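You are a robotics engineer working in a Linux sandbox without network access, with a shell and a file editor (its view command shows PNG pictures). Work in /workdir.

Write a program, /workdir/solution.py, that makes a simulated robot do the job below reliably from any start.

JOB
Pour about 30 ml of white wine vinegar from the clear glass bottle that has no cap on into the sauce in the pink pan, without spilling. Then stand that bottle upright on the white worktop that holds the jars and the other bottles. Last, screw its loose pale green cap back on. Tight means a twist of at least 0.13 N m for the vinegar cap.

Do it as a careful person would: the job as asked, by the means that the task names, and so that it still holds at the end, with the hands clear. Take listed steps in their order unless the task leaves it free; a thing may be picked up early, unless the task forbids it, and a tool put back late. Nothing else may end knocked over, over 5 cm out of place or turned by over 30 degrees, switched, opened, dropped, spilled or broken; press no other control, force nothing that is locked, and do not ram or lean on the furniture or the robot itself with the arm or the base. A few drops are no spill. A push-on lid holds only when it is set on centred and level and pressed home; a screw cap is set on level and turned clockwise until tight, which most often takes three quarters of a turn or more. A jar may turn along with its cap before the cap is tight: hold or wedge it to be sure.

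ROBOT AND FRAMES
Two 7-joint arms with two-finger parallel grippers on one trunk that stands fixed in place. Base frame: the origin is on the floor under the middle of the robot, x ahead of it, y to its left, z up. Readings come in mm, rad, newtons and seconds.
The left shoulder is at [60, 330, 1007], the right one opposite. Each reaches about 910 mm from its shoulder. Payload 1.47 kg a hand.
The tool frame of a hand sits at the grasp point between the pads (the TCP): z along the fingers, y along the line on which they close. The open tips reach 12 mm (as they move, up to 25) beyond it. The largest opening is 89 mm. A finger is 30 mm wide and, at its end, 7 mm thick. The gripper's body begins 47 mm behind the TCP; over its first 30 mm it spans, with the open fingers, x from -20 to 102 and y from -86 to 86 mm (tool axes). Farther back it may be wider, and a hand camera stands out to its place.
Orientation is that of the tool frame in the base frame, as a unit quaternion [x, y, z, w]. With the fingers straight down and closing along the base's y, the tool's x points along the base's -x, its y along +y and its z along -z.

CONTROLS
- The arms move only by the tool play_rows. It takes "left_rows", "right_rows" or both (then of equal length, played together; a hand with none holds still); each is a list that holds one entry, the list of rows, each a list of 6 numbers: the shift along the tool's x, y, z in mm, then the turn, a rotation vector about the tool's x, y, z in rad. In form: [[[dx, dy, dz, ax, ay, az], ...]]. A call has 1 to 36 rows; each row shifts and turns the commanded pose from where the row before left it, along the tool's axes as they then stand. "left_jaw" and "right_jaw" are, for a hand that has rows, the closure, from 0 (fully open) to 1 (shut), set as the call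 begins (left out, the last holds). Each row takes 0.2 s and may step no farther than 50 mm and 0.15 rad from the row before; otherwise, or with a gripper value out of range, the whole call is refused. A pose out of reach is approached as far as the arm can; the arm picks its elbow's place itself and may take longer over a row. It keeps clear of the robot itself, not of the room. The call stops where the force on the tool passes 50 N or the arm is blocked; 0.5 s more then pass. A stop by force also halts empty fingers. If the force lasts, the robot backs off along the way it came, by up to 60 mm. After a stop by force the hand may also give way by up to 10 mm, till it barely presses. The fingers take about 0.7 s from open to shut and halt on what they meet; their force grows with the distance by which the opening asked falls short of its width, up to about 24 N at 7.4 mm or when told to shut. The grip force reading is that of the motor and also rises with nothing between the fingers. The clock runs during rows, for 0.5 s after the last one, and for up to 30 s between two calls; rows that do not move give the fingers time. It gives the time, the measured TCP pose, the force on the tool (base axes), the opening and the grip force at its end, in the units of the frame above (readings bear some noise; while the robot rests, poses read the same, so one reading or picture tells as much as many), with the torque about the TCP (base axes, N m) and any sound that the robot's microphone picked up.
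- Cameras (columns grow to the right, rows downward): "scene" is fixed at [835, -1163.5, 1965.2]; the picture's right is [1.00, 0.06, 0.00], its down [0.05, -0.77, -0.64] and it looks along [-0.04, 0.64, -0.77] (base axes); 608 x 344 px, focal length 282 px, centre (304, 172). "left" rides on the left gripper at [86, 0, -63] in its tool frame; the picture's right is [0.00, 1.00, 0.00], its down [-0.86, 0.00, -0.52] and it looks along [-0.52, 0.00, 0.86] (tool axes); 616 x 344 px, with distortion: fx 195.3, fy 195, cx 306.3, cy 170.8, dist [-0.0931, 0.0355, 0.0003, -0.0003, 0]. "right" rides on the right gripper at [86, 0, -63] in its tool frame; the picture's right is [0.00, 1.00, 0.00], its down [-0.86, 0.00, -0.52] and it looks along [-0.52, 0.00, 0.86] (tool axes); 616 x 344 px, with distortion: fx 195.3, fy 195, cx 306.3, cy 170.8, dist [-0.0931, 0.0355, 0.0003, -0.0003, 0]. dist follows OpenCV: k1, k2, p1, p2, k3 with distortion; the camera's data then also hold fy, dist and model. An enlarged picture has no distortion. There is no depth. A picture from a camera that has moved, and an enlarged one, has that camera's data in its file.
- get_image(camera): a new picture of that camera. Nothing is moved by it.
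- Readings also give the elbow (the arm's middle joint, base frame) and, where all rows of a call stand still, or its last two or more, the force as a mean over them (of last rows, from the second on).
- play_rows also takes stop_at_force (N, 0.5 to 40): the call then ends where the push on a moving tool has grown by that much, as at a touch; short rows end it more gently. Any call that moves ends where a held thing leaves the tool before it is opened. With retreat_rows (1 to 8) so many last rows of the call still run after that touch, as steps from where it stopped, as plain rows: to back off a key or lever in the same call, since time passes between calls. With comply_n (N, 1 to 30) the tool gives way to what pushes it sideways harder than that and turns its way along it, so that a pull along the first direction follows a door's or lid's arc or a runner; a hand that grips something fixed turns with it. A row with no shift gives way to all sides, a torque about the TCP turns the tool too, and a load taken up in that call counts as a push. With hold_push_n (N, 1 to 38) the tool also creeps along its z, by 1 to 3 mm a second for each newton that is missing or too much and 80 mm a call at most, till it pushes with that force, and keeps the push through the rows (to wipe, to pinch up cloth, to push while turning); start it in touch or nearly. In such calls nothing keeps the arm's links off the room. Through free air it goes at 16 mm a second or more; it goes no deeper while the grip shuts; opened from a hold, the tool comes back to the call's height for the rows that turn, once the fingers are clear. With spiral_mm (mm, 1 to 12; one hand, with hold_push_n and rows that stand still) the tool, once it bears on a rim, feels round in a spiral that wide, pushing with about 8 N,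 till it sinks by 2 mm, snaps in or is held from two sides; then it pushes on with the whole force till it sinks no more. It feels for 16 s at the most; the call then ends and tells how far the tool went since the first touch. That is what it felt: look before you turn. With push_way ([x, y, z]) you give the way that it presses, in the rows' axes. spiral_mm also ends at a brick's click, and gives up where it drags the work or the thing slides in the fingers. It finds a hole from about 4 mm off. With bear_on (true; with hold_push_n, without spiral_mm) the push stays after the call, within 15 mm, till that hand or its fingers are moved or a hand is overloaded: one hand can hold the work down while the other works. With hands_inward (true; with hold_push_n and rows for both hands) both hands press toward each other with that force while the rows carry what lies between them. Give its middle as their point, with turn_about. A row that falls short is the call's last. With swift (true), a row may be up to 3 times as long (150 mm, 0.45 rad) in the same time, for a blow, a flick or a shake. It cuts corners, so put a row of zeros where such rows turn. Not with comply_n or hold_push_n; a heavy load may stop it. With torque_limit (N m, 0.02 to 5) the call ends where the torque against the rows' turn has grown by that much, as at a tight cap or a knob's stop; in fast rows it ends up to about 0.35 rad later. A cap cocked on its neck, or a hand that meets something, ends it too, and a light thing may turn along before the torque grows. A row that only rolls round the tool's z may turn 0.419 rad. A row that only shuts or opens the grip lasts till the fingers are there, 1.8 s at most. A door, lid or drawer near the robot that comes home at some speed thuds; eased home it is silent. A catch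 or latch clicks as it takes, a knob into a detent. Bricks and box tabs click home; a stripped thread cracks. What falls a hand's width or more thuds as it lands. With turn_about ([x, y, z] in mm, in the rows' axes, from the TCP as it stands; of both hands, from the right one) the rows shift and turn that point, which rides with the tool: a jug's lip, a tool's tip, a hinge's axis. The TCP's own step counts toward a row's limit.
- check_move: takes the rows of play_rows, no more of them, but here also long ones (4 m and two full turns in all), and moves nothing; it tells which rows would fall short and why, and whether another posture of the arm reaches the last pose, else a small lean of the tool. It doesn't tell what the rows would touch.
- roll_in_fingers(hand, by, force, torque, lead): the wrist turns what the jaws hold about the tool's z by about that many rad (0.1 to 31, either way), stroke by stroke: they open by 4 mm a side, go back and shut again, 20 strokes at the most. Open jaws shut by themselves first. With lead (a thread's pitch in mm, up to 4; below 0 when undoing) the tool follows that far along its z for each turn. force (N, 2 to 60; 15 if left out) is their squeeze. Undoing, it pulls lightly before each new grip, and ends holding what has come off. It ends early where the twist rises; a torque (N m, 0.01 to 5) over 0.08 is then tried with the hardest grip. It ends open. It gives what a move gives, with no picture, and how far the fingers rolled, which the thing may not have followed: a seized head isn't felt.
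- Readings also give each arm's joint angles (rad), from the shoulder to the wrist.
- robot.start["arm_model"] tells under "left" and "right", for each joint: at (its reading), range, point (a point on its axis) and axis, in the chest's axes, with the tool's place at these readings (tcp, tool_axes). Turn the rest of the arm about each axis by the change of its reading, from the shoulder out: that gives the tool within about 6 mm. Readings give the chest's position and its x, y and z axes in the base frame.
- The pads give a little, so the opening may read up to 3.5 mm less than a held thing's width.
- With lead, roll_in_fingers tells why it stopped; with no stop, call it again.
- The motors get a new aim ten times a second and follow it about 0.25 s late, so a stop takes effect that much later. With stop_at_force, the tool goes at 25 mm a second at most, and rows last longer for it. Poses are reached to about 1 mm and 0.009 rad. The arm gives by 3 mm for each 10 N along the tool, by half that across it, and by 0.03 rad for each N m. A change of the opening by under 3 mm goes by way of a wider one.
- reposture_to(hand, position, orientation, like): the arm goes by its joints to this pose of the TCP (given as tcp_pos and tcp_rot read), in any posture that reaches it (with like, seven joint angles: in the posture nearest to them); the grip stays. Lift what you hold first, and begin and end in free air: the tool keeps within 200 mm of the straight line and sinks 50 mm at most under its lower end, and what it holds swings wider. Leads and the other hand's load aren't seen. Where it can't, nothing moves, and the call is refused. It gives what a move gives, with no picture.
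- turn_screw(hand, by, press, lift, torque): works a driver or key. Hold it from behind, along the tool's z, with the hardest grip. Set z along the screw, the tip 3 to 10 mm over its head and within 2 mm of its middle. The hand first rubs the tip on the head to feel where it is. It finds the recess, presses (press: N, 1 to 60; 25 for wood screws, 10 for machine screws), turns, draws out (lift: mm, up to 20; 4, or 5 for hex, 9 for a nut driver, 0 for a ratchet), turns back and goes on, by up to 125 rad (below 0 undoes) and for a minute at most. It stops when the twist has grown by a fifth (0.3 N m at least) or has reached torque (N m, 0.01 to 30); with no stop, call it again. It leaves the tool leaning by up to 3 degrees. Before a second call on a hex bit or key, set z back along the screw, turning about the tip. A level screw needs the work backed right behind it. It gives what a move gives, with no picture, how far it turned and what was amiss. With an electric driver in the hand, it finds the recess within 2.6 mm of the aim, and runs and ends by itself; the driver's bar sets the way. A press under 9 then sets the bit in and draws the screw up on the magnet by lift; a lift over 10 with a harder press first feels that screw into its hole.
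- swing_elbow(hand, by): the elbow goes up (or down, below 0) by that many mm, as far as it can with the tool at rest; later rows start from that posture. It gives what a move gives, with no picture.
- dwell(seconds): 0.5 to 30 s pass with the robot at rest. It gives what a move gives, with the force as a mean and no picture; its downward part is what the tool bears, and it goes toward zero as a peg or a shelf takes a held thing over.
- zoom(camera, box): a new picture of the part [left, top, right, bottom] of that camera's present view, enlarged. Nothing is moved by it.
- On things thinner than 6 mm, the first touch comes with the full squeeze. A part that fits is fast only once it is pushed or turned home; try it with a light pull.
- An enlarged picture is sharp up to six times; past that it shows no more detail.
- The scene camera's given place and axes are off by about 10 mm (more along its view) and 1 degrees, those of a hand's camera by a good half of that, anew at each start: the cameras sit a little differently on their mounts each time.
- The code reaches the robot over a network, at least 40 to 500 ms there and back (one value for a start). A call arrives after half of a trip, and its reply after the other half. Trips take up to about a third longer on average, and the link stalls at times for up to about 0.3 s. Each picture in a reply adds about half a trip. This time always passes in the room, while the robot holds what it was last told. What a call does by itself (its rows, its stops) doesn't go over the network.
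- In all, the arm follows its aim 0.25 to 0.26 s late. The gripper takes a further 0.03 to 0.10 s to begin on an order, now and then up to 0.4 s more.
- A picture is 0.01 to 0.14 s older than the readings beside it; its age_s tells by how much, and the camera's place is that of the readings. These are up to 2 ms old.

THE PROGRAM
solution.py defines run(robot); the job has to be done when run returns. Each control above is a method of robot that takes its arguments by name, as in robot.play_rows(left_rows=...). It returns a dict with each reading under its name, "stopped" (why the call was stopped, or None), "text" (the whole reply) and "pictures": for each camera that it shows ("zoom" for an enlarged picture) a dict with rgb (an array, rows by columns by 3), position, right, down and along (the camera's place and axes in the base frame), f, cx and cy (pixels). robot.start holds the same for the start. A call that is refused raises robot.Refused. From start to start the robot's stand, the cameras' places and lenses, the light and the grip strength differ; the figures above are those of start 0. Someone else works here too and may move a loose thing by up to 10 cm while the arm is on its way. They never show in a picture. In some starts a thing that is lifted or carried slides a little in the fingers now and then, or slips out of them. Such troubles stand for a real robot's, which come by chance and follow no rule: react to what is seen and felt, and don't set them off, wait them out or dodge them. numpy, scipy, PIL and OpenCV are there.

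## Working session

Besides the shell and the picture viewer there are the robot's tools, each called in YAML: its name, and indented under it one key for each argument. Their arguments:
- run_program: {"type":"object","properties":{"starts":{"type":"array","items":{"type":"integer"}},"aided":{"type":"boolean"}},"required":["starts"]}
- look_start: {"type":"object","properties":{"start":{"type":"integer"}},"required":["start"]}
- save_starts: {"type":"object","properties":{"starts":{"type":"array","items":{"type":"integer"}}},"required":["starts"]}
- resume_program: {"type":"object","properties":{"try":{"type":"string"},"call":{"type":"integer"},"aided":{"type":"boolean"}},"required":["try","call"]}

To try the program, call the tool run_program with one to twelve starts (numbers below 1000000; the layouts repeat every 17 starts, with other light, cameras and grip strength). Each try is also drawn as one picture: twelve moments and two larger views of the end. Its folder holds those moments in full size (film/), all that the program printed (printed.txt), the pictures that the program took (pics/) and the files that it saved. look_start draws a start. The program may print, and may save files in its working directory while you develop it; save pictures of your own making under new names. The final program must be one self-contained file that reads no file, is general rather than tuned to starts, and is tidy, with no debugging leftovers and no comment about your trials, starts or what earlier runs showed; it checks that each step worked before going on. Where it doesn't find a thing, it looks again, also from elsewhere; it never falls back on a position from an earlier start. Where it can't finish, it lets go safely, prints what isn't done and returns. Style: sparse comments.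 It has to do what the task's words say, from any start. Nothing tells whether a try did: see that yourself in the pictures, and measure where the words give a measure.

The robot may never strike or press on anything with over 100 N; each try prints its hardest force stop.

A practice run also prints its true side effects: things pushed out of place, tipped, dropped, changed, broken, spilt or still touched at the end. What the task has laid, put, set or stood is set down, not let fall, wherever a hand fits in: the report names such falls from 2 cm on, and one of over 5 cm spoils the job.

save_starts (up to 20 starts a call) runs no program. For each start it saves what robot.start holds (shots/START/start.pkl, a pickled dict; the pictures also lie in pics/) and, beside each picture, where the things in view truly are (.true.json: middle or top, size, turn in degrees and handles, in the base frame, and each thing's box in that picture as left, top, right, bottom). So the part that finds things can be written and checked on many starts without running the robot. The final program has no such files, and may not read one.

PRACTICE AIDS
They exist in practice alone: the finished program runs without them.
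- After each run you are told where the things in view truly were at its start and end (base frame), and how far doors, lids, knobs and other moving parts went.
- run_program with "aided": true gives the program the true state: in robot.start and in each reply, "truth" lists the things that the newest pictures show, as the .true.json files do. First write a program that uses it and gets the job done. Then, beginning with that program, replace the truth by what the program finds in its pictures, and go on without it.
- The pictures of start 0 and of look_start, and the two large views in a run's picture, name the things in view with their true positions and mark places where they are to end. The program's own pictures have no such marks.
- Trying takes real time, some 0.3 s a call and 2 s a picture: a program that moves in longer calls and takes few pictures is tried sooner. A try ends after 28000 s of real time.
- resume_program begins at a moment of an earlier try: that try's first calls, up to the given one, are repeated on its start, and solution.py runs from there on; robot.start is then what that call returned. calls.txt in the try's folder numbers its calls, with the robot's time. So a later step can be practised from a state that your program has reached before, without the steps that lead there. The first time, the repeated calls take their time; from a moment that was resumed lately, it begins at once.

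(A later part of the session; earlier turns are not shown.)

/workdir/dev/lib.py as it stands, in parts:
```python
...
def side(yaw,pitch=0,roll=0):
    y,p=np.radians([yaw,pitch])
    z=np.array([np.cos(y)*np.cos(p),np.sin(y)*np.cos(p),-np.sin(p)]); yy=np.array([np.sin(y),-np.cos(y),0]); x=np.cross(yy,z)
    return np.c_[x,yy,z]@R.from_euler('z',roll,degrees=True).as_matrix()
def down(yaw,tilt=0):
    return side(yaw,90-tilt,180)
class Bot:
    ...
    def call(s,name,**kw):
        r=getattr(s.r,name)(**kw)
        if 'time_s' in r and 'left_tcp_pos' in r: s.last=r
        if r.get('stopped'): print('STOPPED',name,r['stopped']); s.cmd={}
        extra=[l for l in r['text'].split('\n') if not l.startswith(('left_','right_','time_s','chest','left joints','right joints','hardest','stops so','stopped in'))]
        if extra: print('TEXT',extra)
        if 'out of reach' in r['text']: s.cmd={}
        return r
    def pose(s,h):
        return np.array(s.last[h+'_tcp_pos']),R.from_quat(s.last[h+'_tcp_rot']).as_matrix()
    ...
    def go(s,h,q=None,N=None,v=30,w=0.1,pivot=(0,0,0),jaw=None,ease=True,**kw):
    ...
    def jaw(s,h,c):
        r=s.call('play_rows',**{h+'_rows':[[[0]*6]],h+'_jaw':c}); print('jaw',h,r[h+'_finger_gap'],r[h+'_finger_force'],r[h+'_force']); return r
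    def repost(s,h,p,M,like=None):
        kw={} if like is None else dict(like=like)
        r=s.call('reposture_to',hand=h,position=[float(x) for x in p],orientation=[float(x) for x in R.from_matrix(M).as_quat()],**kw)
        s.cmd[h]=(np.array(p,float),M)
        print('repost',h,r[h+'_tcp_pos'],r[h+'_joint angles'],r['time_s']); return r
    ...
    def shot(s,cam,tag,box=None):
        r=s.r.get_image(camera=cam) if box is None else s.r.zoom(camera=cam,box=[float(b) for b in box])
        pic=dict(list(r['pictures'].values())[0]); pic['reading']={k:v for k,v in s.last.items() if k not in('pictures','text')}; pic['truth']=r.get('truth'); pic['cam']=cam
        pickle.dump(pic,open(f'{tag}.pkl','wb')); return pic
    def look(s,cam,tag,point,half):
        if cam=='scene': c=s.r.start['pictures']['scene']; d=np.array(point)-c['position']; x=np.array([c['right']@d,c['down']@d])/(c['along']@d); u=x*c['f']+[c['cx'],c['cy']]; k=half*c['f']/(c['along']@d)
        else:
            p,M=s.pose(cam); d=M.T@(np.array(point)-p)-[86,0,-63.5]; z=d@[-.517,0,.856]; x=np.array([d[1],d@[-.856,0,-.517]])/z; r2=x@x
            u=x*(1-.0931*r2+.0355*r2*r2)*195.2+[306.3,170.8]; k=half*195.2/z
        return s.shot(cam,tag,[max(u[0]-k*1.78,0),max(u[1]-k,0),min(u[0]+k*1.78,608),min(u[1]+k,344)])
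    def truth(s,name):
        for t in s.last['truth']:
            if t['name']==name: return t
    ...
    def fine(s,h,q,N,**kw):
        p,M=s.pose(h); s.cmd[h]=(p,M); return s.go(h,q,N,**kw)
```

View /workdir/pics/m.png

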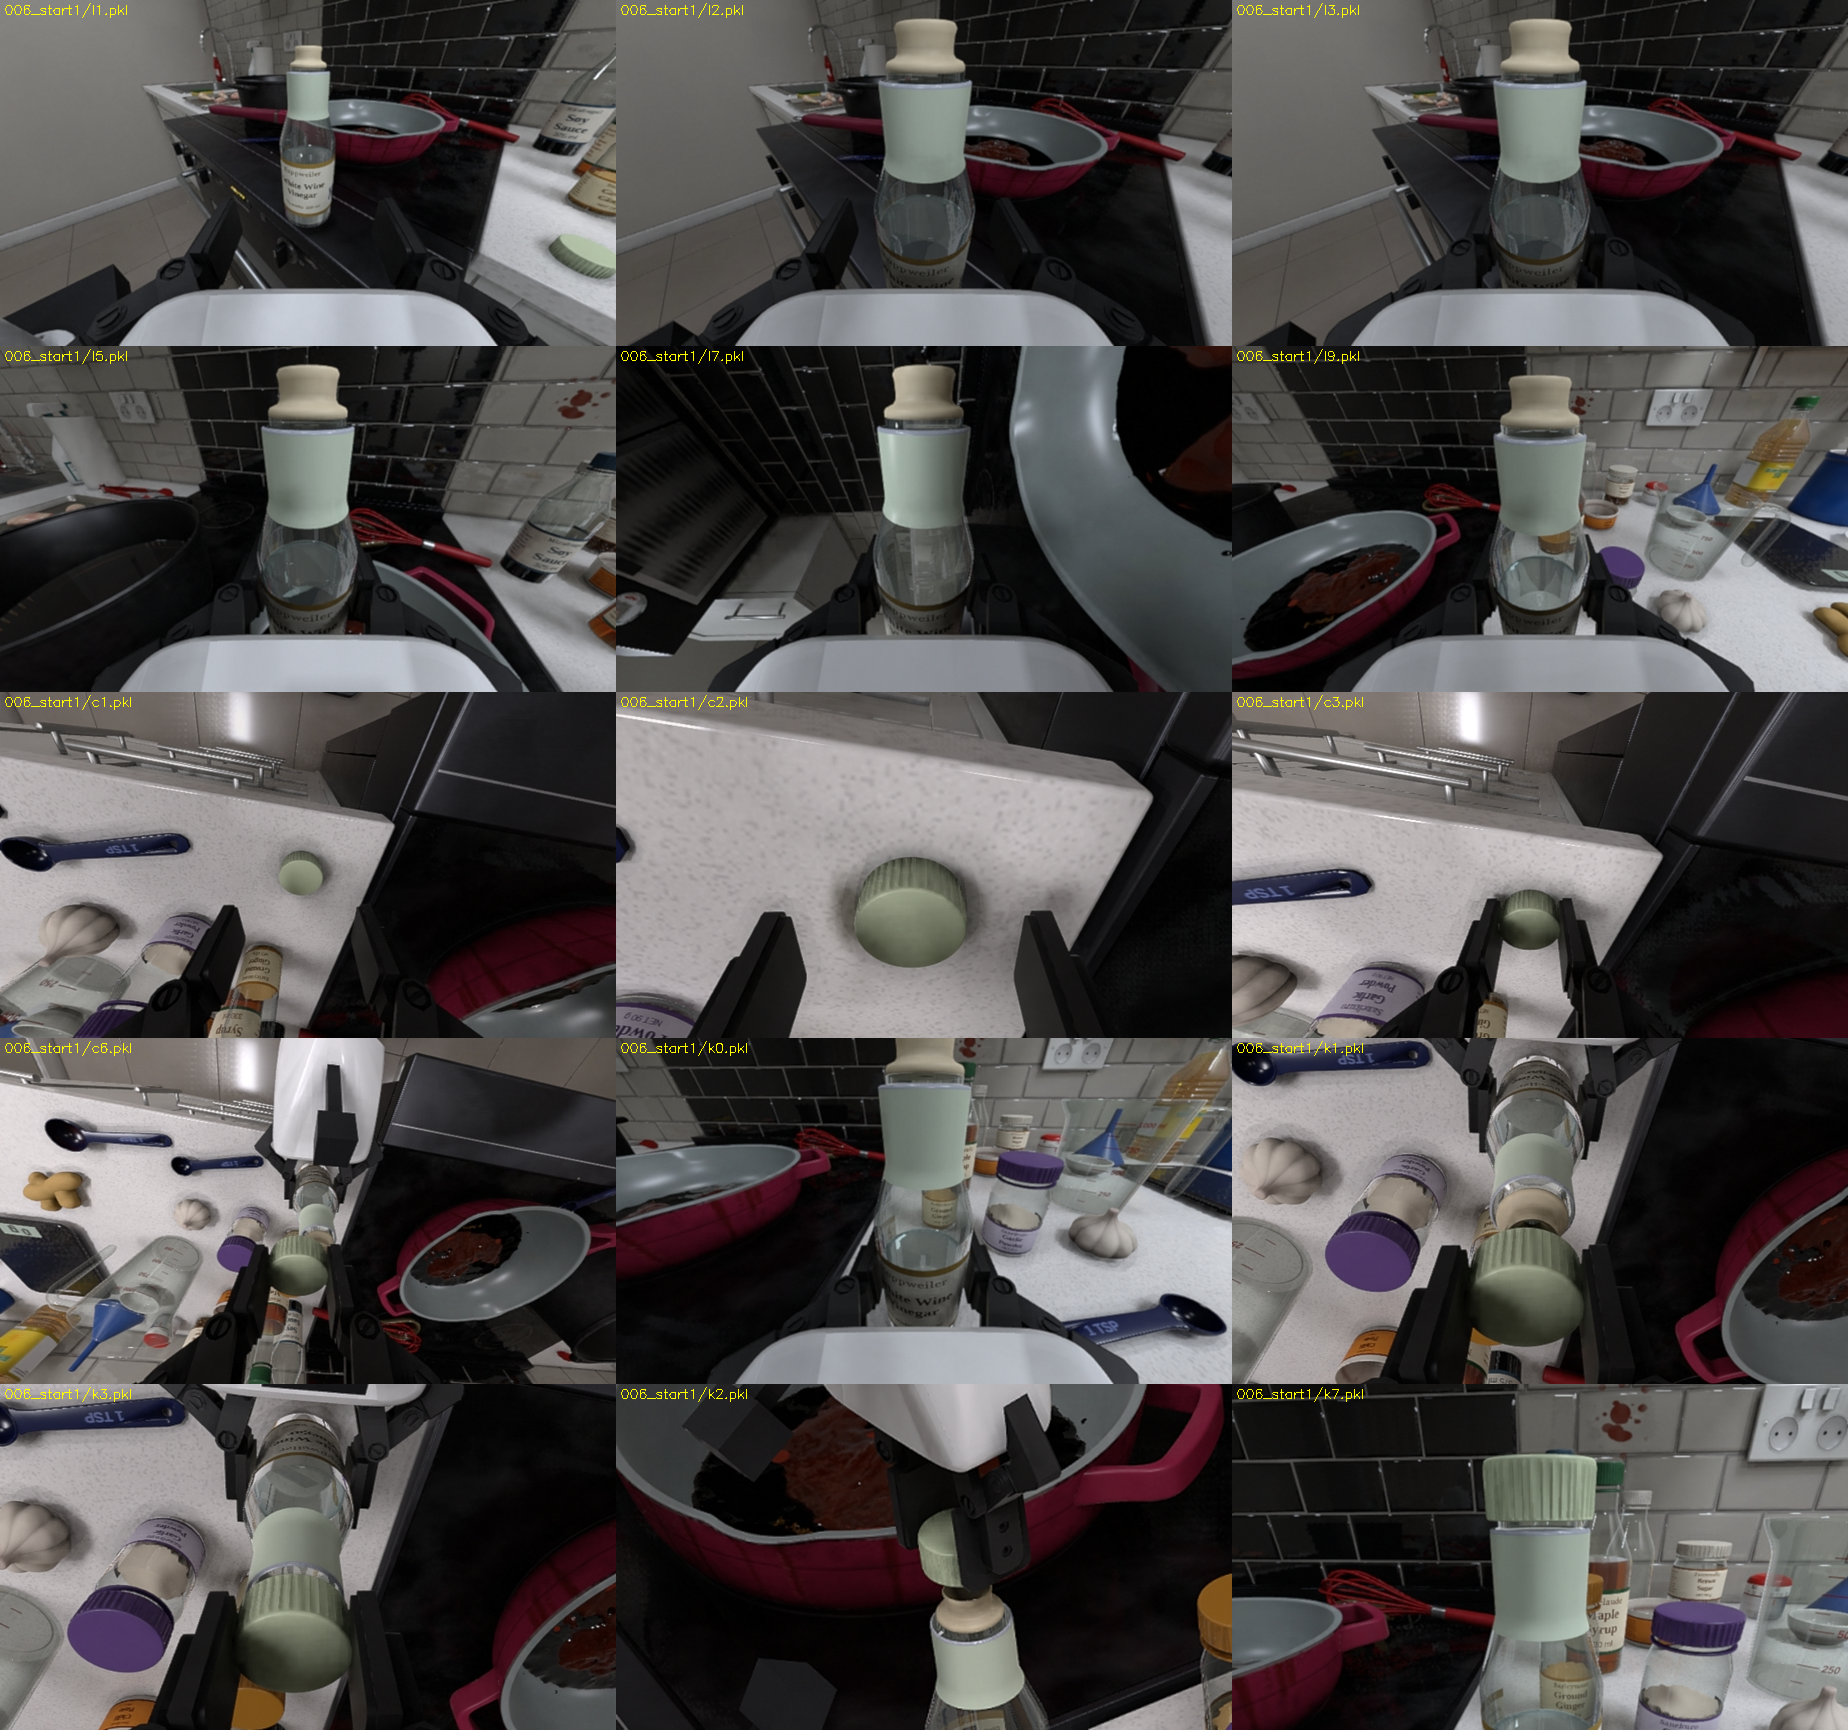

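```bash
cd /workdir; for s in 1 6; do echo == $s; grep -E "^(go left|repost|both)" runs/006_start$s/printed.txt | sed -E 's/err \[[^]]*\] \[[^]]*\]//' | cut -c1-220; done; cat runs/006_start6/calls.txt | tail -32 | cut -c1-110; python3 -c "
import pickle,numpy as np
np.set_printoptions(precision=2,suppress=True,linewidth=200)
S=pickle.load(open('shots/0/start.pkl','rb'));m=S['arm_model']['left']
for k in m: print(k,np.array(m[k]).tolist())
print([k for k in S])"
```

```text
== 1
both [380.2, 259.3, 1191.4] [1.272, -0.398, -0.733, 1.621, -0.255, 1.991, -3.06] [430.3, -170.2, 1139.4] [0.867, -0.075, -0.44, 1.595, -0.017, 1.789, -3.058] 1.8
both [480.2, 330.4, 1170.4] [2.522, -0.641, -1.841, 0.88, -0.504, 2.436, -2.808] [480.2, -10.5, 1160.4] [0.951, 0.274, -0.396, 1.155, 0.103, 1.731, -1.682] 5.7
both [444.6, 169.0, 1187.3] [1.635, -0.288, -0.979, 1.541, -0.274, 1.759, -2.058] [539.0, -145.8, 1135.2] [0.311, 0.789, -0.262, 0.37, 0.443, 2.351, -2.508] 8.4
repost left [320.9, 100.8, 1075.1] [2.667, 0.099, -1.262, 2.264, -1.07, 1.969, 2.367] 17.3
go left [328.36 108.36 985.  ]  [ 2.45  0.43 -1.12  2.34 -0.89  1.63  2.44] [0.0, -0.4, -0.5] 89.1 wrist [ 120.  -32. 1043.] [-18.2, 201.9, 1263.5] 18.8
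go left [392. 172. 985.]  [ 2.41  0.29 -1.28  2.49 -1.13  1.54  2.52] [-0.6, 0.1, -0.2] 89.1 wrist [ 187.   29. 1045.] [19.2, 230.2, 1283.8] 20.7
go left [ 392.  172. 1095.]  [ 2.39 -0.39 -1.07  2.42 -1.45  2.21  2.36] [0.7, -1.0, -2.5] 50.7 wrist [ 179.   35. 1150.] [159.0, 359.3, 1287.6] 24.4
go left [ 631.   277.  1080.5]  [ 1.75 -0.85 -1.34  2.46 -2.62  1.31  2.  ] [-0.3, -0.3, -4.6] 50.7 wrist [ 375.  281. 1113.] [150.0, 530.4, 1209.5] 27.8
go left [ 606.29  369.22 1057.27]  [ 1.18 -0.47 -1.14  2.54 -2.74  0.95  0.98] [0.7, -0.3, -3.6] 50.7 wrist [ 355.  353. 1115.] [59.2, 452.1, 1279.3] 32.3
go left [ 606.18  369.64 1070.19]  [ 1.11 -0.47 -1.07  2.52 -2.72  0.91  0.84] [0.1, 0.0, -2.8] 50.7 wrist [ 355.  353. 1127.] [50.0, 447.2, 1278.6] 34.8
go left [ 631.   277.  1080.5]  [ 1.75 -0.86 -1.34  2.46 -2.62  1.3   2.  ] [-0.1, 0.5, -2.7] 50.7 wrist [ 375.  282. 1113.] [144.9, 529.0, 1210.5] 43.2
go left [ 505.   -5. 1110.]  [ 2.56 -0.56 -1.36  2.31 -2.17  1.66  2.08] [-0.2, 0.0, -3.3] 50.7 wrist [ 253.   39. 1147.] [213.5, 368.4, 1258.8] 63.0
go left [ 535.  -65. 1080.]  [ 3.   -0.63 -1.76  2.09 -2.23  1.68  2.09] [0.4, 0.8, -2.6] 50.7 wrist [ 284.  -22. 1117.] [244.5, 304.5, 1239.8] 64.4
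go left [535.  -65.  993.8]  [ 3.06 -0.9  -1.83  2.15 -2.46  1.88  2.13] [-0.3, -0.2, -3.2] 50.7 wrist [ 282.  -21. 1035.] [300.5, 297.5, 1178.4] 66.1
go left [535. -65. 950.]  [ 3.06 -0.98 -1.83  2.16 -2.53  1.92  2.12] [1.2, 0.1, 0.4] 50.7 wrist [ 283.  -20. 1021.] [314.2, 298.9, 1160.0] 67.7
go left [530.02 -65.44 968.  ]  [ 3.06 -1.06 -1.81  2.17 -2.59  1.98  2.09] [-0.1, 0.1, -0.4] 66.4 wrist [ 277.  -22. 1007.] [323.6, 301.0, 1139.2] 69.5
go left [449.1  -72.27 979.  ]  [ 3.06 -1.41 -1.66  2.29 -2.94  2.27  1.78] [-0.6, -0.3, 0.5] 88.4 wrist [219. -17. 997.] [354.5, 301.8, 1047.4] 100.3
== 6
both [379.9, 259.1, 1191.8] [1.363, -0.435, -0.775, 1.618, -0.29, 2.005, -3.018] [429.2, -170.1, 1140.2] [0.829, -0.075, -0.401, 1.592, -0.014, 1.794, -3.065] 2.1
both [479.6, 330.5, 1171.8] [2.527, -0.668, -1.791, 0.86, -0.541, 2.459, -2.782] [479.6, -9.3, 1159.8] [0.923, 0.271, -0.353, 1.157, 0.091, 1.728, -1.676] 6.2
both [444.0, 168.0, 1186.9] [1.71, -0.318, -1.016, 1.539, -0.309, 1.772, -2.025] [538.3, -147.8, 1136.1] [0.3, 0.791, -0.237, 0.363, 0.429, 2.358, -2.499] 9.2
repost left [371.0, 101.3, 1075.5] [2.517, 0.171, -1.262, 2.241, -1.134, 1.819, 2.313] 18.2
go left [378.36 108.36 985.  ]  [ 2.29  0.47 -1.1   2.3  -0.96  1.53  2.42] [0.2, -0.5, -0.8] 89.0 wrist [ 168.  -32. 1041.] [-5.3, 182.9, 1255.4] 19.8
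go left [442. 172. 985.]  [ 2.22  0.41 -1.24  2.42 -1.17  1.38  2.48] [0.6, 0.1, -0.4] 89.0 wrist [ 234.   30. 1044.] [19.6, 197.4, 1268.0] 21.7
go left [ 442.  172. 1095.]  [ 2.83  0.38 -1.9   2.38 -1.21  1.45  2.21] [0.5, 0.2, -3.2] 51.2 wrist [ 225.   40. 1141.] [-14.0, 254.8, 1287.2] 25.6
go left [ 681.   276.  1080.5]  [ 2.3  -0.08 -2.07  2.21 -2.46  0.84  2.57] [0.0, 0.1, -2.6] 51.2 wrist [ 432.  253. 1144.] [128.0, 337.2, 1296.1] 29.1
go left [ 656.29  368.22 1057.27]  [ 2.07  0.04 -2.06  2.32 -2.74  0.76  1.42] [-0.1, -1.7, -2.8] 51.2 wrist [ 413.  322. 1130.] [105.2, 318.3, 1302.7] 33.7
go left [ 656.18  368.64 1070.19]  [ 2.05  0.09 -2.05  2.31 -2.75  0.72  1.31] [0.6, -0.1, -2.2] 51.2 wrist [ 413.  322. 1142.] [102.1, 304.8, 1298.5] 36.3
go left [ 681.   276.  1080.5]  [ 2.14 -0.13 -1.89  2.21 -2.46  0.88  2.53] [-0.2, -0.4, -3.0] 51.2 wrist [ 432.  254. 1141.] [130.9, 348.0, 1294.8] 44.9
go left [ 555.   -5. 1110.]  [ 2.22  0.23 -1.42  2.14 -1.85  0.91  2.35] [-0.3, -0.4, -2.4] 51.2 wrist [ 304.   26. 1162.] [57.2, 237.0, 1290.1] 65.6
go left [ 585.  -65. 1080.]  [ 1.84  0.55 -1.13  1.91 -1.67  0.74  2.39] [0.0, -0.8, -2.4] 51.2 wrist [ 335.  -36. 1133.] [56.7, 150.7, 1245.1] 67.0
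go left [585.  -65.  992.3]  [ 1.78  0.72 -1.05  1.94 -1.69  0.73  2.6 ] [-0.4, 0.2, -2.5] 51.2 wrist [ 335.  -45. 1058.] [61.5, 113.9, 1208.7] 68.8
go left [585. -65. 950.]  [ 1.76  0.74 -1.03  1.93 -1.7   0.73  2.63] [-0.5, 0.7, -1.3] 51.2 wrist [ 336.  -47. 1047.] [60.7, 105.4, 1201.7] 70.5
go left [580.02 -65.44 968.  ]  [ 1.76  0.77 -1.01  1.93 -1.67  0.75  2.64] [0.5, 0.0, -1.2] 66.2 wrist [ 331.  -51. 1035.] [58.5, 98.8, 1197.2] 72.3
go left [499.8  -72.67 977.1 ]  [ 1.98  0.62 -1.01  2.09 -1.6   0.92  2.57] [0.0, 0.3, 1.2] 88.4 wrist [ 250.  -56. 1042.] [23.9, 137.6, 1230.9] 103.3
45 55.0 s play_rows
46 56.5 s play_rows
47 56.6 s zoom
48 56.8 s zoom
49 59.0 s play_rows
50 61.6 s play_rows
51 61.7 s zoom
52 65.6 s play_rows
53 67.0 s play_rows
54 67.1 s zoom
55 68.8 s play_rows
56 70.5 s play_rows
57 71.5 s play_rows
58 72.3 s play_rows
59 74.1 s play_rows
60 74.2 s zoom
61 76.4 s play_rows
62 76.5 s zoom
63 78.1 s play_rows
64 78.2 s zoom
65 78.4 s zoom
66 82.1 s play_rows
67 82.2 s zoom
68 82.4 s zoom
69 82.5 s zoom
70 99.2 s roll_in_fingers
71 99.3 s zoom
72 99.4 s zoom
73 100.5 s play_rows
74 101.7 s play_rows
75 103.3 s play_rows
76 103.4 s zoom
at [0.92886, -0.41539, -0.1576, 1.44391, -0.07383, 2.10714, -2.39529]
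range [[-3.05433, 3.05433], [-2.02458, 2.05949], [-3.05433, 3.05433], [-0.05236, 3.15905], [-3.05433, 3.05433], [-1.65806, 3.10669], [-3.05433, 3.05433]]
point [[60.0, 330.0, 0.0], [60.0, 330.0, 0.0], [-10.8, 424.7, 268.1], [24.2, 391.6, 289.0], [215.1, 222.7, 530.5], [215.1, 222.7, 530.5], [270.9, 171.1, 433.5]]
axis [[0.0, 0.0, -1.0], [0.801, 0.5987, 0.0], [0.2416, -0.3233, -0.915], [0.7051, 0.7063, -0.0633], [-0.6307, 0.5839, -0.5112], [0.6793, 0.7339, 0.0], [-0.0002, 0.0001, 1.0]]
slides [False, False, False, False, False, False, False]
tcp [270.9, 171.1, 283.7]
tool_axes [[-1.0, 0.0005, -0.0002], [0.0005, 1.0, -0.0001], [0.0002, -0.0001, -1.0]]
['stopped', 'text', 'time_s', 'left_tcp_pos', 'left_tcp_rot', 'left_force', 'left_ft_torque', 'left_finger_gap', 'left_finger_force', 'left_joint angles', 'left_elbow', 'right_tcp_pos', 'right_tcp_rot', 'right_force', 'right_ft_torque', 'right_finger_gap', 'right_finger_force', 'right_joint angles', 'right_elbow', 'chest position', 'chest axes', 'pictures', 'arm_model']
```

```bash
cd /workdir; cat > dev/e4.py <<'E'
def run(robot):
    b=Bot(robot); MR=down(10)
    import builtins
    def tr():
        t=robot.zoom(camera='right',box=[150,60,460,235])['truth']; d={x['name']:x for x in t}
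        return d.get('vinegar cap'),d.get('vinegar bottle')
    class Q:
        def __enter__(s):
            import sys,io; s.o=sys.stdout; sys.stdout=io.StringIO()
        def __exit__(s,*a):
            import sys; sys.stdout=s.o
    for off in [(2.5,0),(0,2.5),(-4,0),(0,-4),(5.5,0)]:
        c,t=tr(); p,M=b.pose('right'); e=np.array(c['centre'])-p; T=np.array(t['centre'])
        q=T[:2]+off-e[:2]
        with Q():
            b.fine('right',[q[0],q[1],1095-e[2]],MR,v=15)
            b.fine('right',[q[0],q[1],1092-e[2]],MR,v=15)
            r=b.fine('right',[q[0],q[1],1060-e[2]],MR,v=2,ease=False,stop_at_force=4)
        c,t=tr(); print('OFF',off,'inhand',e,'touch tcp',r['right_tcp_pos'],r['right_force'],'cap',c['centre'],c['tilt'],'bottle',t['centre'],t['tilt'])
        r=robot.roll_in_fingers(hand='right',by=9,force=15,torque=0.2,lead=3); b.last=r
        c,t=tr(); print('   ',r['stopped'],[l for l in r['text'].split('\n') if 'roll' in l or 'heard' in l],r['right_tcp_pos'],'cap',c['centre'],c['tilt'],c['yaw'],'bottle',t['centre'],t['yaw'])
        r=robot.roll_in_fingers(hand='right',by=-12,force=24,torque=1.0,lead=-3); b.last=r
        print('   undo',r['stopped'],[l for l in r['text'].split('\n') if 'roll' in l or 'heard' in l],r['right_tcp_pos'],r['right_finger_gap'],r['time_s'])
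        with Q():
            if r['right_finger_gap']>38: b.cmd={}; b.jaw('right',1)
            b.fine('right',b.pose('right')[0]+[0,0,25],b.pose('right')[1],v=10)
            b.fine('right',b.pose('right')[0],MR,v=10)
E
cat dev/lib.py dev/e4.py > solution.py
```

```text
(no output)
```

resume_program:
  try: "006_start6"
  call: 62
  aided: true

```text
start 6: the program ran to its end; ended at 349 s after 50 calls; force stops 0; side effects: vinegar is still touched; picture: runs/007_start6/film.png
truly, at the start (base frame, mm): vinegar bottle middle [442.0, 172.0, 998.0], turned -59.0 degrees; saute pan middle [617.0, 317.0, 950.0], turned -139.0 degrees; second worktop top [838.0, -433.0, 910.0], turned -90.0 degrees; vinegar cap middle [580.0, -50.0, 918.0], turned -90.0 degrees; measuring spoon middle [531.0, 389.0, 918.0], turned -55.0 degrees; rear right burner knob middle [421.0, 195.0, 838.0], turned to 0.0 degrees (shut 0.0, open 160.0); front right burner knob middle [421.0, 90.0, 838.0], turned to 0.0 degrees (shut 0.0, open 160.0); garlic powder lid middle [680.0, -155.0, 1002.0], turned -102.0 degrees; ground ginger lid middle [710.0, -75.0, 1016.0], turned -82.0 degrees
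truly, at the end (base frame, mm): vinegar bottle middle [586.0, -64.0, 994.0], turned -101.0 degrees; saute pan middle [617.0, 318.0, 950.0], turned -139.0 degrees; second worktop top [838.0, -433.0, 910.0], turned -90.0 degrees; vinegar cap middle [588.0, -64.0, 1072.0], turned 144.0 degrees; ground ginger jar middle [710.0, -75.0, 965.0], turned -82.0 degrees; garlic powder jar middle [680.0, -155.0, 958.0], turned -102.0 degrees; garlic powder lid middle [680.0, -155.0, 1002.0], turned -102.0 degrees; ground ginger lid middle [710.0, -75.0, 1016.0], turned -82.0 degrees; teaspoon measure middle [584.0, -209.0, 913.0], turned -78.0 degrees; garlic bulb middle [680.0, -255.0, 936.0], turned -90.0 degrees; maple syrup cap middle [825.0, -100.0, 1088.0], turned -80.0 degrees; maple syrup bottle middle [825.0, -100.0, 1001.0], turned -80.0 degrees; front right burner knob middle [421.0, 90.0, 838.0], turned to 0.0 degrees (shut 0.0, open 160.0); tablespoon measure middle [570.0, -348.0, 914.0], turned -85.0 degrees; second top drawer middle [776.0, -218.0, 788.0], slid to 0.0 (shut 0.0, open 475.0); measuring jug middle [790.0, -320.0, 982.0], turned -110.0 degrees
truly, parts that move: rear right burner knob turns from 0 (shut) to 160 (open) degrees: 0 at the start, 0 to 0 on the way, 0 at the end; front right burner knob turns from 0 (shut) to 160 (open) degrees: 0 at the start, 0 to 0 on the way, 0 at the end; oven knob turns from 0 (shut) to 240 (open) degrees: 0 at the start, 0 to 0 on the way, 0 at the end; second top drawer slides from 0 (shut) to 475 (open) mm: 0 at the start, 0 to 0 on the way, 0 at the end
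OFF (2.5, 0) inhand [  0.4  -0.1 -19.8] touch tcp [584.1, -63.7, 1093.5] [0.1, -0.9, 0.4] cap [585.0, -64.0, 1074.0] 0 bottle [584.0, -64.0, 993.0] 0
    the twist at the wrist rose to the torque asked for ['fingers rolled: 4.59'] [585.8, -63.8, 1091.0] cap [585.0, -63.0, 1071.0] 0 3.0 bottle [585.0, -63.0, 993.0] -101.0
   undo it has come off its thread and is still held ['fingers rolled: -6.807'] [584.6, -65.2, 1099.7] 34.5 122.2
OFF (0, 2.5) inhand [ -0.6  -0.5 -20.7] touch tcp [586.0, -61.6, 1094.3] [-0.4, 0.4, 1.3] cap [586.0, -61.0, 1074.0] 0 bottle [584.0, -64.0, 993.0] 0
    the twist at the wrist rose to the torque asked for ['fingers rolled: 4.59'] [584.4, -62.7, 1091.4] cap [584.0, -64.0, 1071.0] 0 128.0 bottle [584.0, -64.0, 993.0] -101.0
   undo it has come off its thread and is still held ['fingers rolled: -6.981'] [585.4, -62.9, 1100.0] 35.4 169.9
OFF (-4, 0) inhand [  1.1  -0.2 -20.8] touch tcp [580.3, -64.0, 1095.4] [-0.4, -0.5, 0.1] cap [580.0, -64.0, 1075.0] 0 bottle [584.0, -64.0, 993.0] 0
    None ['fingers rolled: 9.006'] [582.5, -63.7, 1092.5] cap [584.0, -64.0, 1071.0] 0 9.0 bottle [584.0, -64.0, 993.0] -101.0
   undo it has come off its thread and is still held ['fingers rolled: -5.934'] [584.4, -63.7, 1100.5] 35.0 229.5
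OFF (0, -4) inhand [ -0.1   0.4 -21.5] touch tcp [584.5, -68.2, 1096.6] [0.2, 0.7, 0.9] cap [585.0, -68.0, 1074.0] 1 bottle [584.0, -64.0, 993.0] 0
    the twist at the wrist rose to the torque asked for ['fingers rolled: 7.261'] [584.0, -64.5, 1093.9] cap [584.0, -64.0, 1071.0] 0 -78.0 bottle [584.0, -64.0, 993.0] -101.0
   undo it has come off its thread and is still held ['fingers rolled: -6.283'] [585.0, -63.4, 1101.8] 35.7 295.4
OFF (5.5, 0) inhand [ -0.1   0.5 -23.4] touch tcp [591.7, -65.7, 1108.1] [0.6, -0.1, 1.1] cap [591.0, -66.0, 1084.0] 1 bottle [584.0, -64.0, 993.0] 0
    the grip shut on nothing ['fingers rolled: 8.552'] [585.3, -62.4, 1104.9] cap [588.0, -64.0, 1072.0] 2 144.0 bottle [586.0, -64.0, 994.0] -101.0
   undo the jaws are shut, and hold nothing ['fingers rolled: 0.0'] [585.4, -62.4, 1105.0] 0.0 339.5
```

```bash
cd /workdir; cat dev/e2.py; grep -vE "^(go|TEXT)" runs/005_start3/printed.txt | cut -c1-200 | head -40; grep -E "^go" runs/005_start3/printed.txt | cut -c1-170 | sed -n 1,24p
```

```text
def run(robot):
    b=Bot(robot)
    B=np.array(b.truth('vinegar bottle')['centre']); pan=np.array(b.truth('saute pan')['centre'])+[69,-76,0]; C=np.array(b.truth('vinegar cap')['centre'])
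    off=B-[442,172,998]
    b.go('left',[330,400,1280],down(-20,0))
    M=side(45); g=np.array([B[0],B[1],985.])
    b.repost('right',g-M[:,2]*110+[0,0,90],M,like=[1.1,0.3,0,2.6,0.3,-1.3,0])
    b.go('right',g-M[:,2]*90,M)
    b.go('right',g,M,v=25)
    b.jaw('right',1)
    b.go('right',g+[0,0,120],M,v=30)
    S=np.array([850,-555,1000.])+off; MS=side(-16)
    def scale(tag):
        b.go('right',np.array([520,100,1120])+off,side(45),v=45)
        b.go('right',np.array([600,-450,1120])+off,side(-10),v=45)
        b.go('right',S+[0,0,12],MS,v=40)
        b.go('right',S-[0,0,25],MS,v=4,ease=False,stop_at_force=4)
        b.jaw('right',0.25)
        b.call('dwell',seconds=1)
        b.look('scene','s'+tag,S-[40,0,30],110)
        print(b.truth('vinegar bottle'))
        z=b.truth('vinegar bottle')['foot_top_z'][0]+70
        b.go('right',[S[0],S[1],z],MS)
        b.jaw('right',1)
        b.go('right',S+[0,0,60],MS,v=40)
        b.go('right',np.array([600,-450,1120])+off,side(-10),v=45)
        b.go('right',np.array([520,100,1120])+off,side(45),v=45)
    tgt=np.array([pan[0]-20,pan[1]+5,1068]); lip=np.array([96.,9,0])
    def at(a):
        N=side(60,0,a); return tgt+[0,0,max(0,(85-a))*1.1]-N@lip,N
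    scale('0')
    for A in (86,87.5,89,91):
        b.go('right',*at(0),v=30)
        b.go('right',*at(78),v=30,w=.12,pivot=lip)
        b.go('right',*at(A),v=20,w=.025,pivot=lip)
        for k in range(3):
            p=b.shot('right',f'q{A}_{k}',[250,10,550,180]); print(A,k,b.last['time_s'],np.degrees(np.arcsin(-p['right'][2])),p['right'],p['down'],p['along'],b.truth('vinegar bottle'))
            b.call('dwell',seconds=(1,3,.5)[k])
        b.go('right',*at(0),v=30,w=.12,pivot=lip)
        scale(str(A))
    # cap
    b.go('right',np.array([400,-300,1120])+off,side(10),v=45)
    ML=down(-35)
    b.go('left',[C[0],C[1],1150],ML,v=45)
    b.go('left',[C[0],C[1],990],ML,v=40,jaw=.3)
    b.shot('left','c0',[0,0,616,344])
    b.go('left',[C[0],C[1],938],ML,v=15)
    b.jaw('left',1)
    b.shot('left','c1',[150,100,460,275])
    b.look('scene','c2',C+[0,0,30],70)
    b.go('left',[C[0]-60,C[1]+150,1230],ML,v=30)
    print(b.truth('vinegar cap'))
    P=np.array([590,-60,0])+off; M=side(25)
    b.go('right',P+[0,0,1060],M,v=40)
    b.go('right',P+[0,0,995],M,v=30)
    b.go('right',P+[0,0,950],M,v=4,ease=False,stop_at_force=4)
    b.jaw('right',.25)
    b.go('right',P+[0,0,986],M,v=30)
    b.jaw('right',1)
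    b.shot('right','k0',[0,0,616,344])
    T=np.array(b.truth('vinegar bottle')['centre']); print(b.truth('vinegar bottle'))
    b.go('left',[T[0],T[1],1140],ML,v=30)
    b.go('left',[T[0],T[1],1112],ML,v=10)
    b.shot('left','k1',[150,100,460,275]); b.shot('right','k2',[150,0,460,175]); print(b.truth('vinegar cap'))
    b.go('left',[T[0],T[1],1080],ML,v=2,ease=False,stop_at_force=4)
    b.shot('left','k3',[150,100,460,275]); b.shot('right','k4',[150,0,460,175]); print(b.truth('vinegar cap'))
    r=b.call('roll_in_fingers',hand='left',by=9,force=15,torque=0.2,lead=3); print(r['text'])
    b.shot('left','k5',[150,100,460,275]); b.shot('right','k6',[150,0,460,175]); print(b.truth('vinegar cap'),b.truth('vinegar bottle'))
    b.cmd={}
    b.go('left',b.pose('left')[0]+[0,0,80],v=30)
    b.jaw('right',0)
    b.go('right',b.pose('right')[0]-M[:,2]*90,v=30)
    b.shot('right','k7',[150,0,460,175])
repost right [364.0, 94.1, 1075.1] [2.351, 1.401, -1.794, 2.679, -0.248, -1.124, 1.508] 9.0
jaw right 51.1 27.6 [-0.2, 0.6, 0.3]
STOPPED play_rows stopped in row 7 (right hand): the force on the tool changed by as much as was asked; the commanded pose now lies on the row's line, as far along as the tool got
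jaw right 66.3 0.0 [0.1, 0.1, -0.7]
{'name': 'vinegar bottle', 'centre': [850.0, -554.0, 1011.0], 'size': [53.0, 53.0, 166.0], 'yaw': -120.0, 'tilt': 0, 'foot_top_z': [928.0, 1094.0]}
jaw right 51.0 27.6 [0.0, 0.3, -0.2]
86 0 53.7 86.11326596678701 [ 0.06 -0.03 -1.  ] [-1.   -0.02 -0.06] [-0.02  1.   -0.03] {'name': 'vinegar bottle', 'centre': [595.0, 288.0, 1074.0], 'size': [53.0, 53.0, 166.0], 'yaw': -105.0, 'tilt':
86 1 55.8 86.11326596678701 [ 0.06 -0.03 -1.  ] [-1.   -0.02 -0.06] [-0.02  1.   -0.03] {'name': 'vinegar bottle', 'centre': [595.0, 288.0, 1074.0], 'size': [53.0, 53.0, 166.0], 'yaw': -105.0, 'tilt':
86 2 59.9 86.11326596678701 [ 0.06 -0.03 -1.  ] [-1.   -0.02 -0.06] [-0.02  1.   -0.03] {'name': 'vinegar bottle', 'centre': [595.0, 288.0, 1074.0], 'size': [53.0, 53.0, 166.0], 'yaw': -105.0, 'tilt':
STOPPED play_rows stopped in row 9 (right hand): the arm was blocked (hand on something outside); the commanded pose is now the measured one
jaw right 66.3 0.0 [0.0, 1.0, 0.8]
{'name': 'vinegar bottle', 'centre': [854.0, -557.0, 1011.0], 'size': [53.0, 53.0, 166.0], 'yaw': -121.0, 'tilt': 0, 'foot_top_z': [928.0, 1094.0]}
jaw right 50.9 27.9 [0.1, 0.5, -0.6]
87.5 0 103.1 87.56896359539329 [ 0.04 -0.02 -1.  ] [-1.   -0.02 -0.04] [-0.02  1.   -0.02] {'name': 'vinegar bottle', 'centre': [591.0, 295.0, 1073.0], 'size': [53.0, 53.0, 166.0], 'yaw': -110.0, 'til
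87.5 1 105.2 87.56896359539329 [ 0.04 -0.02 -1.  ] [-1.   -0.02 -0.04] [-0.02  1.   -0.02] {'name': 'vinegar bottle', 'centre': [591.0, 295.0, 1073.0], 'size': [53.0, 53.0, 166.0], 'yaw': -110.0, 'til
87.5 2 109.2 87.56896359539329 [ 0.04 -0.02 -1.  ] [-1.   -0.02 -0.04] [-0.02  1.   -0.02] {'name': 'vinegar bottle', 'centre': [591.0, 295.0, 1073.0], 'size': [53.0, 53.0, 166.0], 'yaw': -110.0, 'til
STOPPED play_rows stopped in row 8 (right hand): the arm was blocked (hand on something outside); the commanded pose is now the measured one
jaw right 66.9 0.1 [-0.6, -0.3, -0.2]
{'name': 'vinegar bottle', 'centre': [856.0, -558.0, 1011.0], 'size': [53.0, 53.0, 166.0], 'yaw': -121.0, 'tilt': 0, 'foot_top_z': [928.0, 1094.0]}
jaw right 51.0 28.0 [0.8, -1.7, 0.8]
89 0 155.4 89.18970856293436 [ 0.01 -0.01 -1.  ] [-1.   -0.02 -0.01] [-0.02  1.   -0.01] {'name': 'vinegar bottle', 'centre': [589.0, 299.0, 1077.0], 'size': [53.0, 53.0, 166.0], 'yaw': -115.0, 'tilt'
89 1 157.4 88.85406531028576 [ 0.01 -0.01 -1.  ] [-1.   -0.02 -0.01] [-0.02  1.   -0.01] {'name': 'vinegar bottle', 'centre': [589.0, 299.0, 1077.0], 'size': [53.0, 53.0, 166.0], 'yaw': -115.0, 'tilt'
89 2 161.5 88.85406531028576 [ 0.01 -0.01 -1.  ] [-1.   -0.02 -0.01] [-0.02  1.   -0.01] {'name': 'vinegar bottle', 'centre': [589.0, 299.0, 1077.0], 'size': [53.0, 53.0, 166.0], 'yaw': -115.0, 'tilt'
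STOPPED play_rows stopped in row 6 (right hand): the arm was blocked (hand on something outside); the commanded pose is now the measured one
jaw right 67.1 0.0 [-0.1, -0.6, 0.5]
{'name': 'vinegar bottle', 'centre': [858.0, -559.0, 1011.0], 'size': [53.0, 53.0, 166.0], 'yaw': -120.0, 'tilt': 0, 'foot_top_z': [928.0, 1094.0]}
jaw right 51.0 28.3 [0.2, 0.4, 0.3]
91 0 206.9 88.85406531028576 [-0.02  0.01 -1.  ] [-1.   -0.02  0.02] [-0.02  1.    0.01] {'name': 'vinegar bottle', 'centre': [587.0, 304.0, 1080.0], 'size': [53.0, 53.0, 166.0], 'yaw': -124.0, 'tilt'
91 1 209.0 88.85406531028576 [-0.02  0.01 -1.  ] [-1.   -0.02  0.02] [-0.02  1.    0.01] {'name': 'vinegar bottle', 'centre': [588.0, 304.0, 1081.0], 'size': [53.0, 53.0, 166.0], 'yaw': -124.0, 'tilt'
91 2 213.1 88.85406531028576 [-0.02  0.01 -1.  ] [-1.   -0.02  0.02] [-0.02  1.    0.01] {'name': 'vinegar bottle', 'centre': [588.0, 304.0, 1081.0], 'size': [53.0, 53.0, 166.0], 'yaw': -124.0, 'tilt'
STOPPED play_rows stopped in row 5 (right hand): the arm was blocked (hand on something outside); the commanded pose is now the measured one
jaw right 66.7 0.1 [0.4, -0.4, 0.2]
{'name': 'vinegar bottle', 'centre': [860.0, -559.0, 1011.0], 'size': [53.0, 53.0, 166.0], 'yaw': -121.0, 'tilt': 0, 'foot_top_z': [928.0, 1094.0]}
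STOPPED play_rows stopped in row 1 (right hand): the arm was blocked (hand on something outside); the commanded pose is now the measured one
jaw right 51.4 28.4 [-0.1, -0.4, 0.3]
jaw left 0.0 22.6 [-0.2, 0.0, -0.3]
{'name': 'vinegar cap', 'centre': [580.0, -50.0, 918.0], 'size': [36.0, 36.0, 16.0], 'yaw': -90.0, 'tilt': 0, 'foot_top_z': [910.0, 926.0]}
STOPPED play_rows stopped in row 2 (right hand): the force on the tool changed by as much as was asked; the commanded pose now lies on the row's line, as far along as the tool got
jaw right 66.9 0.0 [-1.0, 0.8, 0.6]
jaw right 0.0 22.2 [0.4, -0.3, -0.7]
go left [ 330.  400. 1280.] err [ 0.  1. -1.] [-0.11  0.02  0.08] [ 1.56 -0.84 -0.59  1.39 -0.65  2.38 -2.86] [0.4, 0.4, 0.4] 88.8 wrist [ 269.  446. 1526.] [87.2, 519.3,
go right [378.36 108.36 985.  ] err [0.04 0.54 0.  ] [-0.12 -0.14 -0.1 ] [ 2.27  1.54 -1.47  2.63  0.11 -1.14  1.48] [-0.4, -0.3, -0.1] 89.2 wrist [ 257. -119.  978.] [-9
go right [442. 172. 985.] err [1.1 0.4 0. ] [-0.19 -0.17 -0.03] [ 2.04  1.49 -1.45  2.29  0.11 -1.04  1.4 ] [0.2, -0.6, -0.8] 89.2 wrist [321. -55. 972.] [-26.7, -42.5, 1
go right [ 442.  172. 1105.] err [0.4 0.3 0.1] [-0.27 -0.2  -0.1 ] [ 2.09  1.22 -1.69  2.27 -0.25 -0.97  1.4 ] [-0.2, 1.2, -2.8] 51.1 wrist [ 321.  -55. 1093.] [-29.6, -6
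go right [ 520.  100. 1120.] err [0.4 0.2 0.5] [-0.15 -0.06  0.08] [ 1.78  1.14 -1.67  2.19 -0.34 -1.19  1.38] [-0.1, -0.9, -3.4] 51.1 wrist [ 399. -127. 1107.] [54.5, -6
go right [ 600. -450. 1120.] err [-0.2  0.1 -0.2] [-0.01 -0.08  0.1 ] [ 1.    0.99 -1.74  2.48 -0.39 -1.28  1.2 ] [0.5, 0.0, -3.7] 51.1 wrist [ 344. -477. 1092.] [233.0, 
go right [ 850. -555. 1012.] err [ 0.7 -0.2  0.4] [-0.18 -0.14  0.06] [ 0.25  1.37 -1.26  1.33 -0.01 -0.78  1.21] [0.4, 0.1, -2.8] 51.1 wrist [ 594. -555.  986.] [354.5, 
go right [ 850. -555.  975.] err [ 0.3  0.6 22.9] [-0.18 -0.14  0.06] [ 0.25  1.41 -1.26  1.33  0.03 -0.78  1.2 ] [0.6, -0.4, -0.6] 51.1 wrist [ 594. -554.  970.] [352.8,
go right [ 850. -555.  998.] err [ 0.2  0.3 -0.1] [ 0.25  0.05 -0.01] [ 0.25  1.4  -1.26  1.33  0.02 -0.78  1.21] [0.4, -0.5, -1.0] 66.3 wrist [ 594. -554.  971.] [354.0,
go right [ 850. -555. 1060.] err [-0.4 -0.3  0.4] [ 0.26  0.13 -0.02] [ 0.24  1.25 -1.24  1.34 -0.15 -0.74  1.24] [0.1, 0.1, -2.8] 51.0 wrist [ 592. -556. 1036.] [347.7, 
go right [ 600. -450. 1120.] err [-0.1  0.1  0.8] [0.51 0.2  0.1 ] [ 1.02  0.93 -1.74  2.48 -0.4  -1.26  1.16] [-0.2, -0.3, -2.4] 51.0 wrist [ 345. -475. 1091.] [224.7, -
go right [ 520.  100. 1120.] err [ 1.  -0.2  2.1] [ 0.01  0.18 -0.21] [ 1.8   1.07 -1.64  2.2  -0.35 -1.16  1.31] [0.1, 0.6, -3.3] 51.0 wrist [ 397. -126. 1103.] [56.7, -
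go right [ 658.21  251.5  1065.5 ] err [ 0.99 -1.3   4.  ] [ 0.31  0.27 -0.02] [ 0.92  1.33 -1.19  0.81 -0.36 -0.88  1.45] [0.2, -0.3, -2.8] 51.0 wrist [ 601.   -1. 1059.
go right [ 583.06  294.89 1064.54] err [1.04 0.31 3.56] [ 0.38 -0.12  0.29] [ 1.1   1.05 -0.73  1.24 -0.4  -0.84  2.29] [0.5, 0.5, -3.1] 51.0 wrist [ 514.   52. 1021.] [2
go right [ 582.52  295.2  1070.28] err [ 1.08 -0.2   2.92] [0.4  0.03 0.17] [ 1.08  1.01 -0.67  1.25 -0.42 -0.82  2.38] [0.1, -1.0, -3.3] 51.0 wrist [ 512.   52. 1024.] [
go right [ 658.21  251.5  1065.5 ] err [ 1.69 -0.8   3.2 ] [ 0.23  0.41 -0.02] [ 0.91  1.34 -1.21  0.79 -0.35 -0.87  1.47] [0.3, -0.1, -3.0] 51.0 wrist [ 601.    0. 1060.
go right [ 520.  100. 1120.] err [ 0.9 -0.6  3. ] [0.59 0.07 0.15] [ 1.79  1.06 -1.62  2.2  -0.34 -1.17  1.3 ] [-0.8, -0.2, -2.4] 51.0 wrist [ 399. -127. 1101.] [53.4, -7
go right [ 600. -450. 1120.] err [ 1.4 -0.6  0.4] [0.41 0.05 0.02] [ 1.02  0.92 -1.72  2.48 -0.39 -1.25  1.14] [-0.3, -0.4, -3.4] 51.0 wrist [ 346. -476. 1089.] [223.9, -
go right [ 850. -555. 1012.] err [ 1.1  0.1 -1.3] [ 0.26  0.13 -0.02] [ 0.24  1.34 -1.21  1.33 -0.01 -0.77  1.16] [-0.3, 0.5, -2.9] 51.0 wrist [ 595. -554.  981.] [352.8,
go right [ 850. -555.  975.] err [ 1.8 -0.8 32. ] [-0.89 -1.1  -0.01] [ 0.23  1.38 -1.22  1.31  0.05 -0.78  1.13] [1.2, -0.1, -2.3] 51.0 wrist [ 596. -554.  969.] [354.3,
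go right [ 850. -555.  998.] err [0.4 1.  6.5] [-0.42 -0.68  0.23] [ 0.24  1.37 -1.21  1.33  0.04 -0.79  1.13] [0.2, -0.3, 0.7] 66.3 wrist [ 595. -553.  969.] [356.2, -31
go right [ 850. -555. 1060.] err [ 0.2 -0.8 -1.4] [ 0.33  0.04 -0.09] [ 0.24  1.24 -1.22  1.33 -0.14 -0.74  1.21] [-0.2, 0.2, -2.1] 50.9 wrist [ 594. -555. 1032.] [349.6,
go right [ 600. -450. 1120.] err [ 0.2  0.2 -0.7] [ 0.4  -0.04 -0.31] [ 1.04  0.87 -1.71  2.5  -0.38 -1.23  1.08] [-0.3, 0.2, -2.8] 50.9 wrist [ 345. -471. 1083.] [215.8,
go right [ 520.  100. 1120.] err [0.2 0.1 0.2] [0.04 0.11 0.18] [ 1.8   1.   -1.59  2.21 -0.34 -1.15  1.23] [-0.5, 0.3, -2.9] 50.9 wrist [ 397. -125. 1095.] [57.6, -78.4,
```

```bash
cd /workdir; cat > dev/e5.py <<'E'
def run(robot):
    import sys,io
    out=sys.stdout; sys.stdout=io.StringIO()
    b=Bot(robot)
    B=np.array(b.truth('vinegar bottle')['centre']); pan=np.array(b.truth('saute pan')['centre'])+[69,-76,0]
    b.go('left',[330,400,1280],down(-20,0))
    M=side(45); g=np.array([B[0],B[1],995.])
    b.repost('right',g-M[:,2]*110+[0,0,90],M,like=[1.1,0.3,0,2.6,0.3,-1.3,0])
    b.go('right',g-M[:,2]*90,M)
    b.go('right',g,M,v=25)
    b.jaw('right',1)
    b.go('right',g+[0,0,120],M,v=30)
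    S=np.array([850,-555,1009.]); MS=side(-16)
    def scale(tag):
        b.go('right',np.array([520,100,1130]),side(45),v=45)
        b.go('right',np.array([600,-450,1130]),side(-10),v=45)
        b.go('right',S+[0,0,14],MS,v=40)
        b.go('right',S-[0,0,25],MS,v=4,ease=False,stop_at_force=4)
        b.jaw('right',0.25)
        b.call('dwell',seconds=1)
        b.look('scene','s'+tag,S-[60,0,60],70)
        b.fine('right',[S[0],S[1],1008],MS)
        b.jaw('right',1)
        b.shot('right','lev'+tag,[200,150,410,300])
        b.go('right',S+[0,0,60],MS,v=40)
        b.go('right',np.array([600,-450,1130]),side(-10),v=45)
        b.go('right',np.array([520,100,1130]),side(45),v=45)
    tgt=np.array([pan[0]-20,pan[1]+5,1068]); lip=np.array([86.,9,0])
    def at(a):
        N=side(60,0,a); return tgt+[0,0,max(0,(85-a))*1.1]-N@lip,N
    tilt=lambda:np.degrees(np.arccos(b.pose('right')[1][2,0]))
    for A in (89.7,91,92,93,94.5):
        b.go('right',*at(0),v=30)
        b.go('right',*at(82),v=30,w=.12,pivot=lip)
        b.go('right',*at(A),v=20,w=.025,pivot=lip)
        t0=tilt()
        b.shot('right',f'q{A}',[250,10,550,180])
        f=b.call('dwell',seconds=30)['right_mean force']
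        print(A,t0,tilt(),f,file=out)
        b.go('right',*at(0),v=30,w=.12,pivot=lip)
        scale(str(A))
E
cat dev/lib.py dev/e5.py > solution.py
```

```text
(no output)
```

run_program:
  starts: [3]
  aided: true

```text
start 3: the program ran to its end; ended at 386 s after 101 calls; force stops 0; side effects: vinegar is still touched; picture: runs/008_start3/film.png
truly, at the start (base frame, mm): vinegar bottle middle [442.0, 172.0, 998.0], turned -59.0 degrees; saute pan middle [617.0, 318.0, 950.0], turned -139.0 degrees; second worktop top [838.0, -433.0, 910.0], turned -90.0 degrees; rear right burner knob middle [421.0, 195.0, 838.0], turned to 0.0 degrees (shut 0.0, open 160.0); measuring spoon middle [531.0, 389.0, 918.0], turned -55.0 degrees; front right burner knob middle [421.0, 90.0, 838.0], turned to 0.0 degrees (shut 0.0, open 160.0); vinegar cap middle [580.0, -50.0, 918.0], turned -90.0 degrees; garlic powder lid middle [680.0, -155.0, 1002.0], turned -102.0 degrees; teaspoon measure middle [584.0, -209.0, 913.0], turned -78.0 degrees
truly, at the end (base frame, mm): vinegar bottle middle [526.0, 104.0, 1129.0], turned -60.0 degrees; saute pan middle [617.0, 318.0, 950.0], turned -139.0 degrees; second worktop top [838.0, -433.0, 910.0], turned -90.0 degrees; vinegar cap middle [580.0, -50.0, 918.0], turned -90.0 degrees; ground ginger lid middle [710.0, -75.0, 1016.0], turned -82.0 degrees; chilli paste middle [685.0, 246.0, 925.0]; ground ginger jar middle [710.0, -75.0, 965.0], turned -82.0 degrees; front right burner knob middle [421.0, 90.0, 838.0], turned to 0.0 degrees (shut 0.0, open 160.0); rear right burner knob middle [421.0, 195.0, 838.0], turned to 0.0 degrees (shut 0.0, open 160.0); garlic powder lid middle [680.0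, -155.0, 1002.0], turned -102.0 degrees; measuring spoon middle [531.0, 389.0, 918.0], turned -55.0 degrees; garlic powder jar middle [680.0, -155.0, 958.0], turned -102.0 degrees; maple syrup cap middle [825.0, -100.0, 1088.0], turned -80.0 degrees; teaspoon measure middle [584.0, -209.0, 913.0], turned -78.0 degrees; maple syrup bottle middle [825.0, -100.0, 1001.0], turned -80.0 degrees; garlic bulb middle [680.0, -255.0, 936.0], turned -90.0 degrees
truly, parts that move: rear right burner knob turns from 0 (shut) to 160 (open) degrees: 0 at the start, 0 to 0 on the way, 0 at the end; front right burner knob turns from 0 (shut) to 160 (open) degrees: 0 at the start, 0 to 0 on the way, 0 at the end; oven knob turns from 0 (shut) to 240 (open) degrees: 0 at the start, 0 to 0 on the way, 0 at the end; rear left burner knob turns from 0 (shut) to 160 (open) degrees: 0 at the start, 0 to 0 on the way, 0 at the end; kitchen scale tare button slides from 0 (shut) to 2 (open) mm: -0 at the start, -0 to -0 on the way, -0 at the end; cupboard drawer slides from 0 (shut) to 475 (open) mm: 0 at the start, 0 to 0 on the way, 0 at the end
89.7 89.64501238562781 89.52460874213841 [0.02, -0.02, -2.98]
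91 90.74619815503304 90.74619815503304 [0.01, -0.02, -2.9]
92 92.00409003129077 92.00409003129077 [0.03, -0.03, -2.76]
93 92.77147815639826 92.77147815639826 [0.03, 0.03, -2.71]
94.5 94.75501909858701 94.75501909858701 [0.05, -0.09, -2.57]
```

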